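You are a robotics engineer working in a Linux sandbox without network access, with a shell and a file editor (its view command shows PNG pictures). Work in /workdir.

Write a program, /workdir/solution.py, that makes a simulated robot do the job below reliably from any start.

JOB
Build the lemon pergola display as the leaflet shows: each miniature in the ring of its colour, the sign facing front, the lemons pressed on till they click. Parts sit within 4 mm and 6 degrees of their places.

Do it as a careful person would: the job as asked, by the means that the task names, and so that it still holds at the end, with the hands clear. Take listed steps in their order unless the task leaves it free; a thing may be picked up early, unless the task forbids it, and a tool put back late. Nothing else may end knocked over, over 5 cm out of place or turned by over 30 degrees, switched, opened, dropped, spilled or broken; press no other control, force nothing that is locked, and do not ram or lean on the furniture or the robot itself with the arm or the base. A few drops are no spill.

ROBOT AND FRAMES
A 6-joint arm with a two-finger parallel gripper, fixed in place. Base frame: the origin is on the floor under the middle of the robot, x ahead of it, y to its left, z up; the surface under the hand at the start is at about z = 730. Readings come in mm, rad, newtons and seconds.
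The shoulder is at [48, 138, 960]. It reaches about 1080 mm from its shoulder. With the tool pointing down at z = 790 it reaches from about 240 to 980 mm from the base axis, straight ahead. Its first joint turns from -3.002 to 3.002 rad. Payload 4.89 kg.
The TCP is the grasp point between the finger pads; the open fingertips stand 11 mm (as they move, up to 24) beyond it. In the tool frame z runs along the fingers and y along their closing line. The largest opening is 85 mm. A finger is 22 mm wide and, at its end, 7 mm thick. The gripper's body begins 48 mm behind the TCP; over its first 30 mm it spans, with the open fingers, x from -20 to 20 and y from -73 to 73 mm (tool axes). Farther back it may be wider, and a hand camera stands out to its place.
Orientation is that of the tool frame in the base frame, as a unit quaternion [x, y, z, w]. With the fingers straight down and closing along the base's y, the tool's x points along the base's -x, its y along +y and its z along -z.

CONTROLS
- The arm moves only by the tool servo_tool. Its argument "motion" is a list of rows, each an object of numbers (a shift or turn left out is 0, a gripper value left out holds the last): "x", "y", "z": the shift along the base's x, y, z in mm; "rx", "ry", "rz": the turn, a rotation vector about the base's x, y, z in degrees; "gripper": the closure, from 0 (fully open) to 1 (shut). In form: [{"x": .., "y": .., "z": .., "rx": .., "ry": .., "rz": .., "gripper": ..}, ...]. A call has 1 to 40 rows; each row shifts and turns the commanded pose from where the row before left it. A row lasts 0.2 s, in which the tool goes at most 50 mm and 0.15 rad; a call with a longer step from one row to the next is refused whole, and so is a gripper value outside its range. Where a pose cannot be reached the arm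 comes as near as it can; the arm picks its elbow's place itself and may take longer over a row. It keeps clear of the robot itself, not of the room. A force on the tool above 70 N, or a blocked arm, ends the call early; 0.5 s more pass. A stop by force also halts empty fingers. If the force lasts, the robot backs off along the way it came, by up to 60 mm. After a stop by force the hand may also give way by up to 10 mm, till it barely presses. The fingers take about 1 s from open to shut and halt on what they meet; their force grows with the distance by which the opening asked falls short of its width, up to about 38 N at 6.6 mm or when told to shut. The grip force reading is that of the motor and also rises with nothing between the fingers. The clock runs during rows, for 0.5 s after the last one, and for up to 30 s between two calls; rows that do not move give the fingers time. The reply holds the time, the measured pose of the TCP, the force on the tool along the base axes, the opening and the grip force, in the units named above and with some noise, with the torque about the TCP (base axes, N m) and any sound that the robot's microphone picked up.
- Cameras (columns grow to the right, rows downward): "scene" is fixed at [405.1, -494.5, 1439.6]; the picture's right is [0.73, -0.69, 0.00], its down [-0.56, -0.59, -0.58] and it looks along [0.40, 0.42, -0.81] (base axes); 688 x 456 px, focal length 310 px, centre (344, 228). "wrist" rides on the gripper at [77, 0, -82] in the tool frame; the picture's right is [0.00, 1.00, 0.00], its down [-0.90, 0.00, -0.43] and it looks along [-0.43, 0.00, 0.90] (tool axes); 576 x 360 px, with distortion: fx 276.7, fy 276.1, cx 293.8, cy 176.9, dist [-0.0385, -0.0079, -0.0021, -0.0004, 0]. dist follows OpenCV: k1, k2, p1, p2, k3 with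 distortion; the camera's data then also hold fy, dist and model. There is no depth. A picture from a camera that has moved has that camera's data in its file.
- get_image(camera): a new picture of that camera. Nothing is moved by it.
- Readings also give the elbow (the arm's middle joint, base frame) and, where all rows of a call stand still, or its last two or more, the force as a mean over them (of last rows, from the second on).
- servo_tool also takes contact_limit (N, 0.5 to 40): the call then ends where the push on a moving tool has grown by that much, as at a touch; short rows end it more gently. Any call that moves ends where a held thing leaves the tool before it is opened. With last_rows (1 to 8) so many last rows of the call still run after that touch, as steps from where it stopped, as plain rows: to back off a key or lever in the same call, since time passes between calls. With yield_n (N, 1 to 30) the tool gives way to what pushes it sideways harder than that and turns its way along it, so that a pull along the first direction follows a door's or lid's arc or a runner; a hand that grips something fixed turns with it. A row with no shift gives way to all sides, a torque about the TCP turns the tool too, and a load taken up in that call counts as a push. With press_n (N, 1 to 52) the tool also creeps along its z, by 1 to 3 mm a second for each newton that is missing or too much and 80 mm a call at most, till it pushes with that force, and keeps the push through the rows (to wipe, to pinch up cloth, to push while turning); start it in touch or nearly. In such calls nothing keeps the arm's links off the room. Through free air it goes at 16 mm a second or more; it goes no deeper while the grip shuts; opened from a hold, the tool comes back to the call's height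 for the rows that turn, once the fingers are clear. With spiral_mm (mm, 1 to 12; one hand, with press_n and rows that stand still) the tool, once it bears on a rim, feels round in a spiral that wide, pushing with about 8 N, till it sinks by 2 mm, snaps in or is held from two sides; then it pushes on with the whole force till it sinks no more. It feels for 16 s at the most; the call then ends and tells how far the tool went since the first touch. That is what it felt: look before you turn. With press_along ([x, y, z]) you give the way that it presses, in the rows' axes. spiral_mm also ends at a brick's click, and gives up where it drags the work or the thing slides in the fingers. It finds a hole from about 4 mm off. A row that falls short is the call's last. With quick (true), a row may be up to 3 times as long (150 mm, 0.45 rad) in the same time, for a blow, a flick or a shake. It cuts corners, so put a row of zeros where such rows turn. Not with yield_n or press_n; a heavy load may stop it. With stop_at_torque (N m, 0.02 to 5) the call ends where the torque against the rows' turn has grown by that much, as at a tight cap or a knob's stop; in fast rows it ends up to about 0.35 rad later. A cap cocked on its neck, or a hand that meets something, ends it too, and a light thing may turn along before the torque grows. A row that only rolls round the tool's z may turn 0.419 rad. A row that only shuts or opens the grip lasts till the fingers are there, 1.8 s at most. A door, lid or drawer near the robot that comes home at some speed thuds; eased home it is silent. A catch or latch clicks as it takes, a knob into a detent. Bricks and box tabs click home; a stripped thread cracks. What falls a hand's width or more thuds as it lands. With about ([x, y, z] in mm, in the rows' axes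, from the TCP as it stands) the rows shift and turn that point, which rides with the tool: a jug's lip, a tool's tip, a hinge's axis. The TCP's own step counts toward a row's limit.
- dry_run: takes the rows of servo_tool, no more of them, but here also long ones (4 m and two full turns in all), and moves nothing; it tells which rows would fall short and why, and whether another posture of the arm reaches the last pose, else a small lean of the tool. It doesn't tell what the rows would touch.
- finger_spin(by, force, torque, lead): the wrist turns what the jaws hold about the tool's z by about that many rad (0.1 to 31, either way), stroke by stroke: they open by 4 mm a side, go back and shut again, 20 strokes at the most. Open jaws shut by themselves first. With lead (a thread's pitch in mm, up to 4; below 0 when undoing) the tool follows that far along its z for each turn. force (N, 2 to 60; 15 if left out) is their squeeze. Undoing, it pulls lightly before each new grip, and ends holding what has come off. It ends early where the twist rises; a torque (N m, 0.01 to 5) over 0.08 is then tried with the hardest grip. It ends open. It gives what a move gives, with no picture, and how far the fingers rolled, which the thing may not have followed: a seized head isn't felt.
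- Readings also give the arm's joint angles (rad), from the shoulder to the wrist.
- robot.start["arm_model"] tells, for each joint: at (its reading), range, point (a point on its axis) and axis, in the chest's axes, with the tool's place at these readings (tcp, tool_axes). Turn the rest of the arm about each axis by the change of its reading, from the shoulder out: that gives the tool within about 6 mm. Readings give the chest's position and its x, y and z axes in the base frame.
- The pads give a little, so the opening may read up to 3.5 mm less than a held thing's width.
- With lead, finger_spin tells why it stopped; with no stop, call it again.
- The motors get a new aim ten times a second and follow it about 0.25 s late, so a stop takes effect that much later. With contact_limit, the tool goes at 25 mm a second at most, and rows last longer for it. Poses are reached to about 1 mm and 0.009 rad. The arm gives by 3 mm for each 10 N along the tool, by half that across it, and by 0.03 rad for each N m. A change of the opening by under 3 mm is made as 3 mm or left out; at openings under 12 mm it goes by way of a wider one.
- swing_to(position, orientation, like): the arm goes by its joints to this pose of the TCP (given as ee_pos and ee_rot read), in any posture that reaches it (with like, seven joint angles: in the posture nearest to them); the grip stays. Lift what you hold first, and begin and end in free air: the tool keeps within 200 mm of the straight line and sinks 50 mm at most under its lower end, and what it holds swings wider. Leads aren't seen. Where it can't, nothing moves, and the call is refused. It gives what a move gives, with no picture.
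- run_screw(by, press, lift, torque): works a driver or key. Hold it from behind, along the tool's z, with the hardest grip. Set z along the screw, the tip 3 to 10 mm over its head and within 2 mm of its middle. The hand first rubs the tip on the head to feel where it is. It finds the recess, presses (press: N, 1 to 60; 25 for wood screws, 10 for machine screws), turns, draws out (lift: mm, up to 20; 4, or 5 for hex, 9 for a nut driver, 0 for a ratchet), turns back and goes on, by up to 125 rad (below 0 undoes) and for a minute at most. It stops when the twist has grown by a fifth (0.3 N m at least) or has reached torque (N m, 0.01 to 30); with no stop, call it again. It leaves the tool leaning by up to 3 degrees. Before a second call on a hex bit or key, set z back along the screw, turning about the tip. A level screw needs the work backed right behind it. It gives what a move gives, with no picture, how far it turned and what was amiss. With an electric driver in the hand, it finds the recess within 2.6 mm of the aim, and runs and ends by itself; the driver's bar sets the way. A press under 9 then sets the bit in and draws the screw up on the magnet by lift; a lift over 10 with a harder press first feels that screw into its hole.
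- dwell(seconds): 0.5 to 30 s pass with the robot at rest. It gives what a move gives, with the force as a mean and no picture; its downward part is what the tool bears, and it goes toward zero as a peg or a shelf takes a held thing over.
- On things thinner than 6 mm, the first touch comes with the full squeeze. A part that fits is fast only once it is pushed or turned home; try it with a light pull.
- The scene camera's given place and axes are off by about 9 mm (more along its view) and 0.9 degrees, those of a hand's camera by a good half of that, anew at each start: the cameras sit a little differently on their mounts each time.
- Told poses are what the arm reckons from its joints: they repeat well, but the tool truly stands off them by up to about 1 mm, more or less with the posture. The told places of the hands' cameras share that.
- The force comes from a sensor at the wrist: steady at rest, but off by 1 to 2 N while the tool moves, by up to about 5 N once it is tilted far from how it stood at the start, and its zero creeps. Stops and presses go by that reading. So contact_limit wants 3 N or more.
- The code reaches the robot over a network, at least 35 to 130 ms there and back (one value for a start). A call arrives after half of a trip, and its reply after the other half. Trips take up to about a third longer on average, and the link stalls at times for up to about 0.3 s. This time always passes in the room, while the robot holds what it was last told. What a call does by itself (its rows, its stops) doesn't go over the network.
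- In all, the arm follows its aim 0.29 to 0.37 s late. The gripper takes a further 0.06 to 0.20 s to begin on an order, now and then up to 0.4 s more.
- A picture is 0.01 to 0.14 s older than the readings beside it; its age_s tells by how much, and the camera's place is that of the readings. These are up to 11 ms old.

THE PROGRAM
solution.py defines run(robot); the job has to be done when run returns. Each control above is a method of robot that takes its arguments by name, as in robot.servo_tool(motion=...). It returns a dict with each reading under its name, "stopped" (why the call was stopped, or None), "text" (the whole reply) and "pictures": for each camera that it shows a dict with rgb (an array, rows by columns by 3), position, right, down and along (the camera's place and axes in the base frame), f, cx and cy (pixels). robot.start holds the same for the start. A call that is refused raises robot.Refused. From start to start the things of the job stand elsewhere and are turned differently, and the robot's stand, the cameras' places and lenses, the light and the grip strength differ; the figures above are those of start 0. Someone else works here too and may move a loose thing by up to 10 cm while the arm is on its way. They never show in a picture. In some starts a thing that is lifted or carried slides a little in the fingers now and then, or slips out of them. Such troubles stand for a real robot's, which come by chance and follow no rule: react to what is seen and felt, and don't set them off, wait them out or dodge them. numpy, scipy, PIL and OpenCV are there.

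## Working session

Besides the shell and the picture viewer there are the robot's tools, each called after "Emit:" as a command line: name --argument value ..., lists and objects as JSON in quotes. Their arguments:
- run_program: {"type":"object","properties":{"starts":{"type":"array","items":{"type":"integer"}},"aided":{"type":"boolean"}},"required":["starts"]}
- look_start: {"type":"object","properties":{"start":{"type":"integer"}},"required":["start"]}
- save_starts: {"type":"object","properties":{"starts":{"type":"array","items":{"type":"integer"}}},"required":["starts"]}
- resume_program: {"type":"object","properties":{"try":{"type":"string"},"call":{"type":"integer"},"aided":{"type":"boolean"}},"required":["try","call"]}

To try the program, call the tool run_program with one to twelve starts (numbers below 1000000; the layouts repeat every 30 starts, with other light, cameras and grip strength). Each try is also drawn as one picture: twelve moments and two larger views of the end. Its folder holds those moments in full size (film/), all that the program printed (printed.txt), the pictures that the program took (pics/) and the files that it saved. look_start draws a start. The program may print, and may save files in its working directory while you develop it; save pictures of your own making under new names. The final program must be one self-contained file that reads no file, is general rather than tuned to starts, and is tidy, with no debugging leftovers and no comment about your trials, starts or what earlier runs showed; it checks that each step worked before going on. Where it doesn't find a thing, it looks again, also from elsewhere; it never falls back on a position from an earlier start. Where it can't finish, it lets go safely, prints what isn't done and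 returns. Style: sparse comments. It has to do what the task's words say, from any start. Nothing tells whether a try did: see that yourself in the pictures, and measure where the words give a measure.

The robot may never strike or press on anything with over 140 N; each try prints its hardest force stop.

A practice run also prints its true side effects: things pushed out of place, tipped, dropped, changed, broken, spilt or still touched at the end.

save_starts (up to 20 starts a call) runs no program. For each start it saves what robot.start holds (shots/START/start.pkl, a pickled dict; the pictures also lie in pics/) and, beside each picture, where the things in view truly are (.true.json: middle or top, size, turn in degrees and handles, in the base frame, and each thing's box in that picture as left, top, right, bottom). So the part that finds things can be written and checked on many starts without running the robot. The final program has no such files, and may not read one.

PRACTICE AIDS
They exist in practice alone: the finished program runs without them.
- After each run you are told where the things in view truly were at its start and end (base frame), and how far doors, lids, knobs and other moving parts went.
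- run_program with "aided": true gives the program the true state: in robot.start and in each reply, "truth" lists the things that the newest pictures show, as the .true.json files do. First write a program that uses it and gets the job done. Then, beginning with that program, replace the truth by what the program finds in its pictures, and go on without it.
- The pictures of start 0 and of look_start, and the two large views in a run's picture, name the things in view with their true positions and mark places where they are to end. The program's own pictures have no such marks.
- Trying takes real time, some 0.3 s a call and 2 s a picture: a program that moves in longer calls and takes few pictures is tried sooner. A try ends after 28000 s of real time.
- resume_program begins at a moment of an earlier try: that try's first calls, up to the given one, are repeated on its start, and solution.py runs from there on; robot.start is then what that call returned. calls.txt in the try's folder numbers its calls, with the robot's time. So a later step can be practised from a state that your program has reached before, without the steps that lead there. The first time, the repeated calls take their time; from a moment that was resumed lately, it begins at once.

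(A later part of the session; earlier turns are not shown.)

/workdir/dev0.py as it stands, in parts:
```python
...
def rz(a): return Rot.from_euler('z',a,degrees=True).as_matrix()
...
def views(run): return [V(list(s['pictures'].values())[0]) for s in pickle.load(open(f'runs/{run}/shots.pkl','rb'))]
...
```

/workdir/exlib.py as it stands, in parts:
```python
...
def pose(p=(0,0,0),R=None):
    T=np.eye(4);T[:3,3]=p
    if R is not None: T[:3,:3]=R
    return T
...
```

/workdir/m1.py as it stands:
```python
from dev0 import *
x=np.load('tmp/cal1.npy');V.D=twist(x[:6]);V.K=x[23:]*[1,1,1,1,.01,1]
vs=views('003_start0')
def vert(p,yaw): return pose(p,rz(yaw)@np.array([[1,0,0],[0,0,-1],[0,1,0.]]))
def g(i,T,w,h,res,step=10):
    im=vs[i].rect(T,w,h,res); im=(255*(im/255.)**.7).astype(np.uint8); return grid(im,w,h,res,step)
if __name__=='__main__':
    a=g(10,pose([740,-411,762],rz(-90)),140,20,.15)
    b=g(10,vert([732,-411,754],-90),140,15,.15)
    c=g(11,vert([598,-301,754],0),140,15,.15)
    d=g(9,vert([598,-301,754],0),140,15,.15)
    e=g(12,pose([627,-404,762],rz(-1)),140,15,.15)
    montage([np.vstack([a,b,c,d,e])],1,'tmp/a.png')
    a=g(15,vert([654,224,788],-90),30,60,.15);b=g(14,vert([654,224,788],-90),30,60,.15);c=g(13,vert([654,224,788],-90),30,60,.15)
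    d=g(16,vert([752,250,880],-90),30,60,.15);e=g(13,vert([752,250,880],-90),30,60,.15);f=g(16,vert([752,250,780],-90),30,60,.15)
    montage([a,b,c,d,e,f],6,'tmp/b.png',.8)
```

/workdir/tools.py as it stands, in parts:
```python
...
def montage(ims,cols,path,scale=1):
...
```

View /workdir/tmp/a.png

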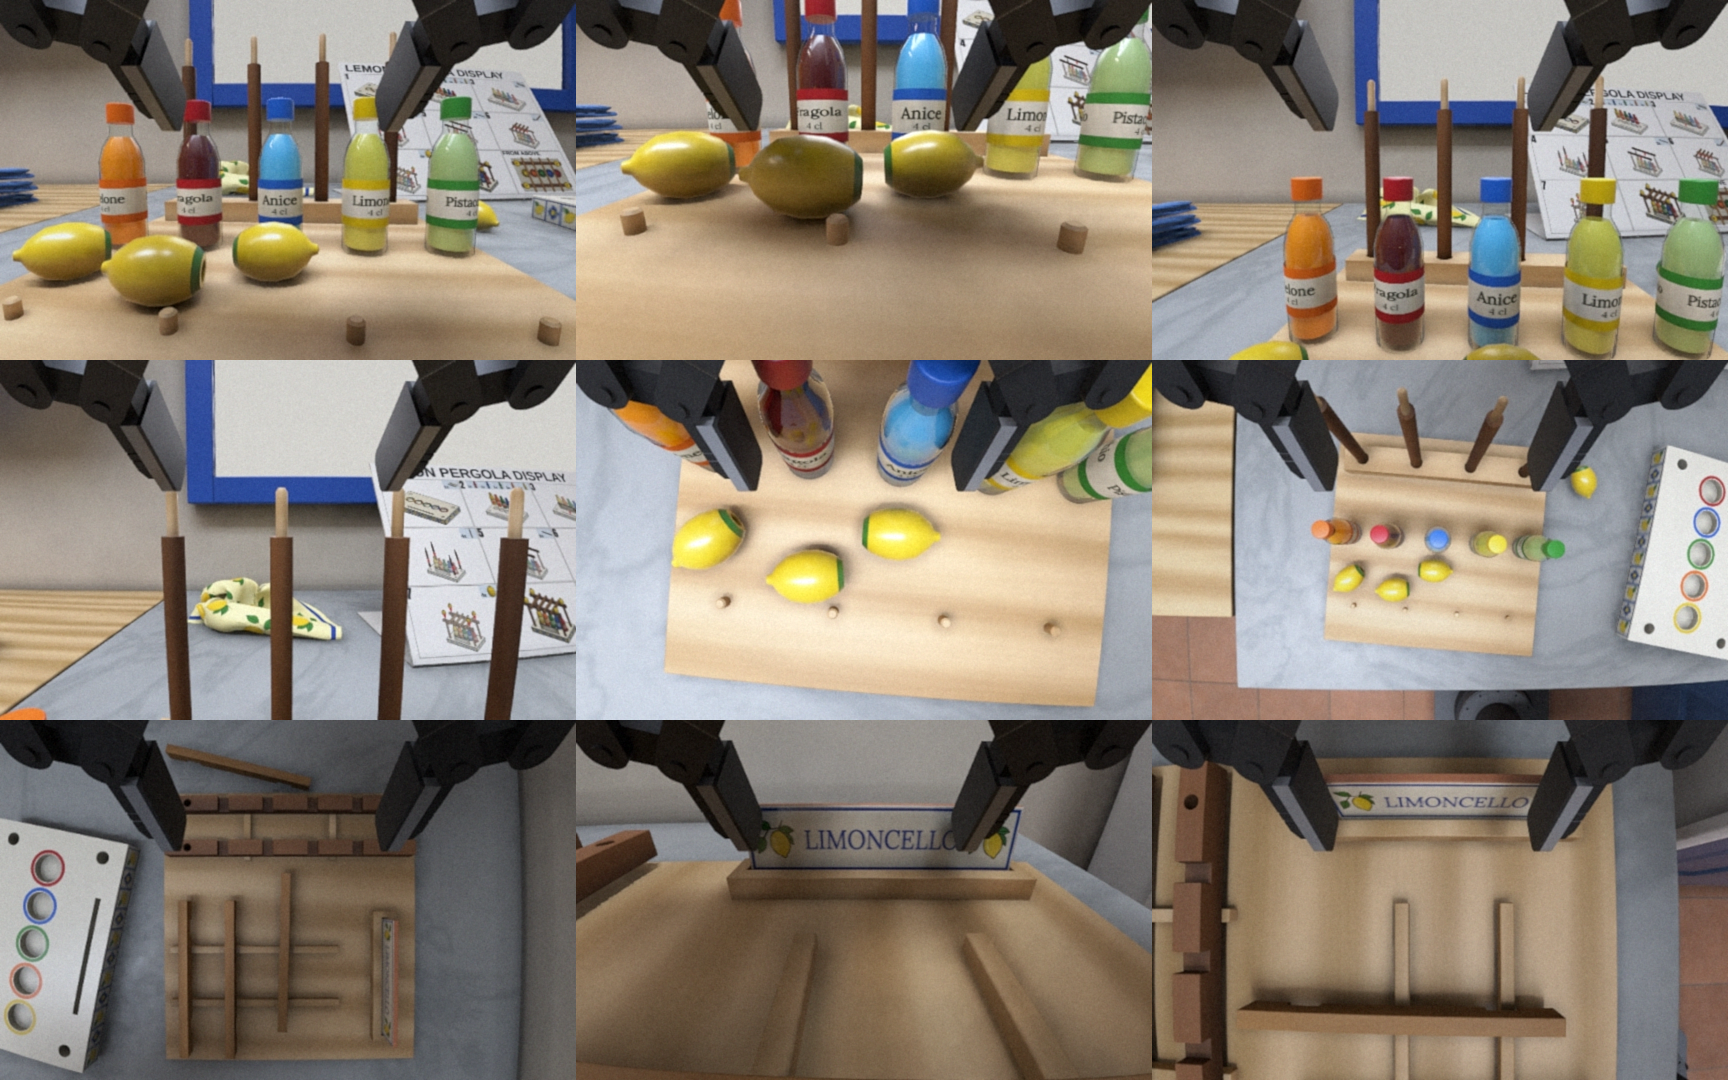

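View /workdir/tmp/b.png

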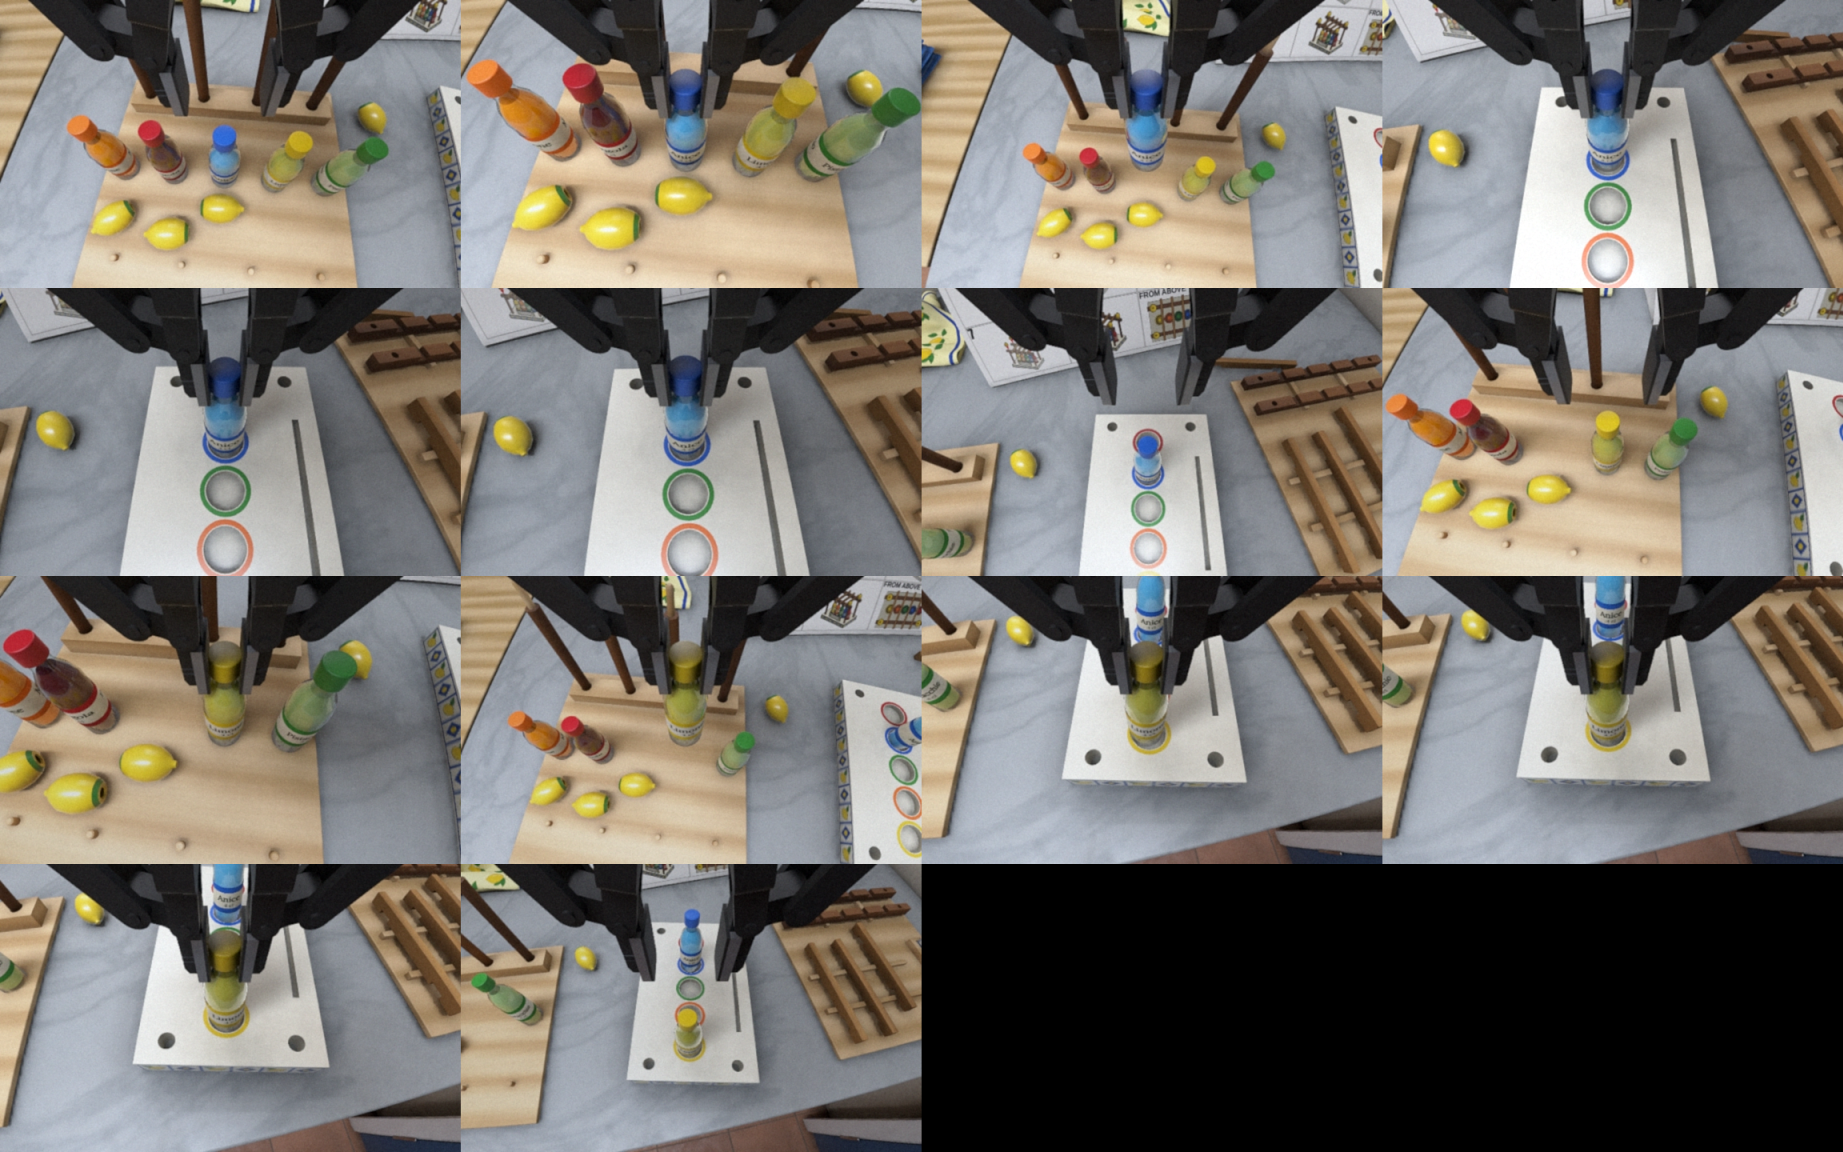

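```bash
cd /workdir; cat > m2.py <<'E'
from m1 import *
import m1
m1.vs=views('005_start0')
a=g(0,vert([654,224,788],-90),25,60,.12);b=g(2,vert([654,224,788],-90),25,60,.12);c=g(3,vert([752,250,880],-90),25,60,.12);d=g(2,vert([752,250,780],-90),25,60,.12)
montage([a,b,c,d],4,'tmp/a.png')
a=g(4,pose([591,281,753],rz(-90)),35,25,.08,5);b=g(4,pose([615,225,753],rz(-90)),35,25,.08,5)
c=g(0,vert([591,281,753],-90),35,25,.08,5);d=g(1,vert([615,225,753],-90),35,25,.08,5)
montage([a,b,c,d],2,'tmp/b.png')
a=g(7,vert([598,-518,759],180),85,30,.1)
montage([a],1,'tmp/c.png')
E
python3 m2.py
```

```text
(no output)
```

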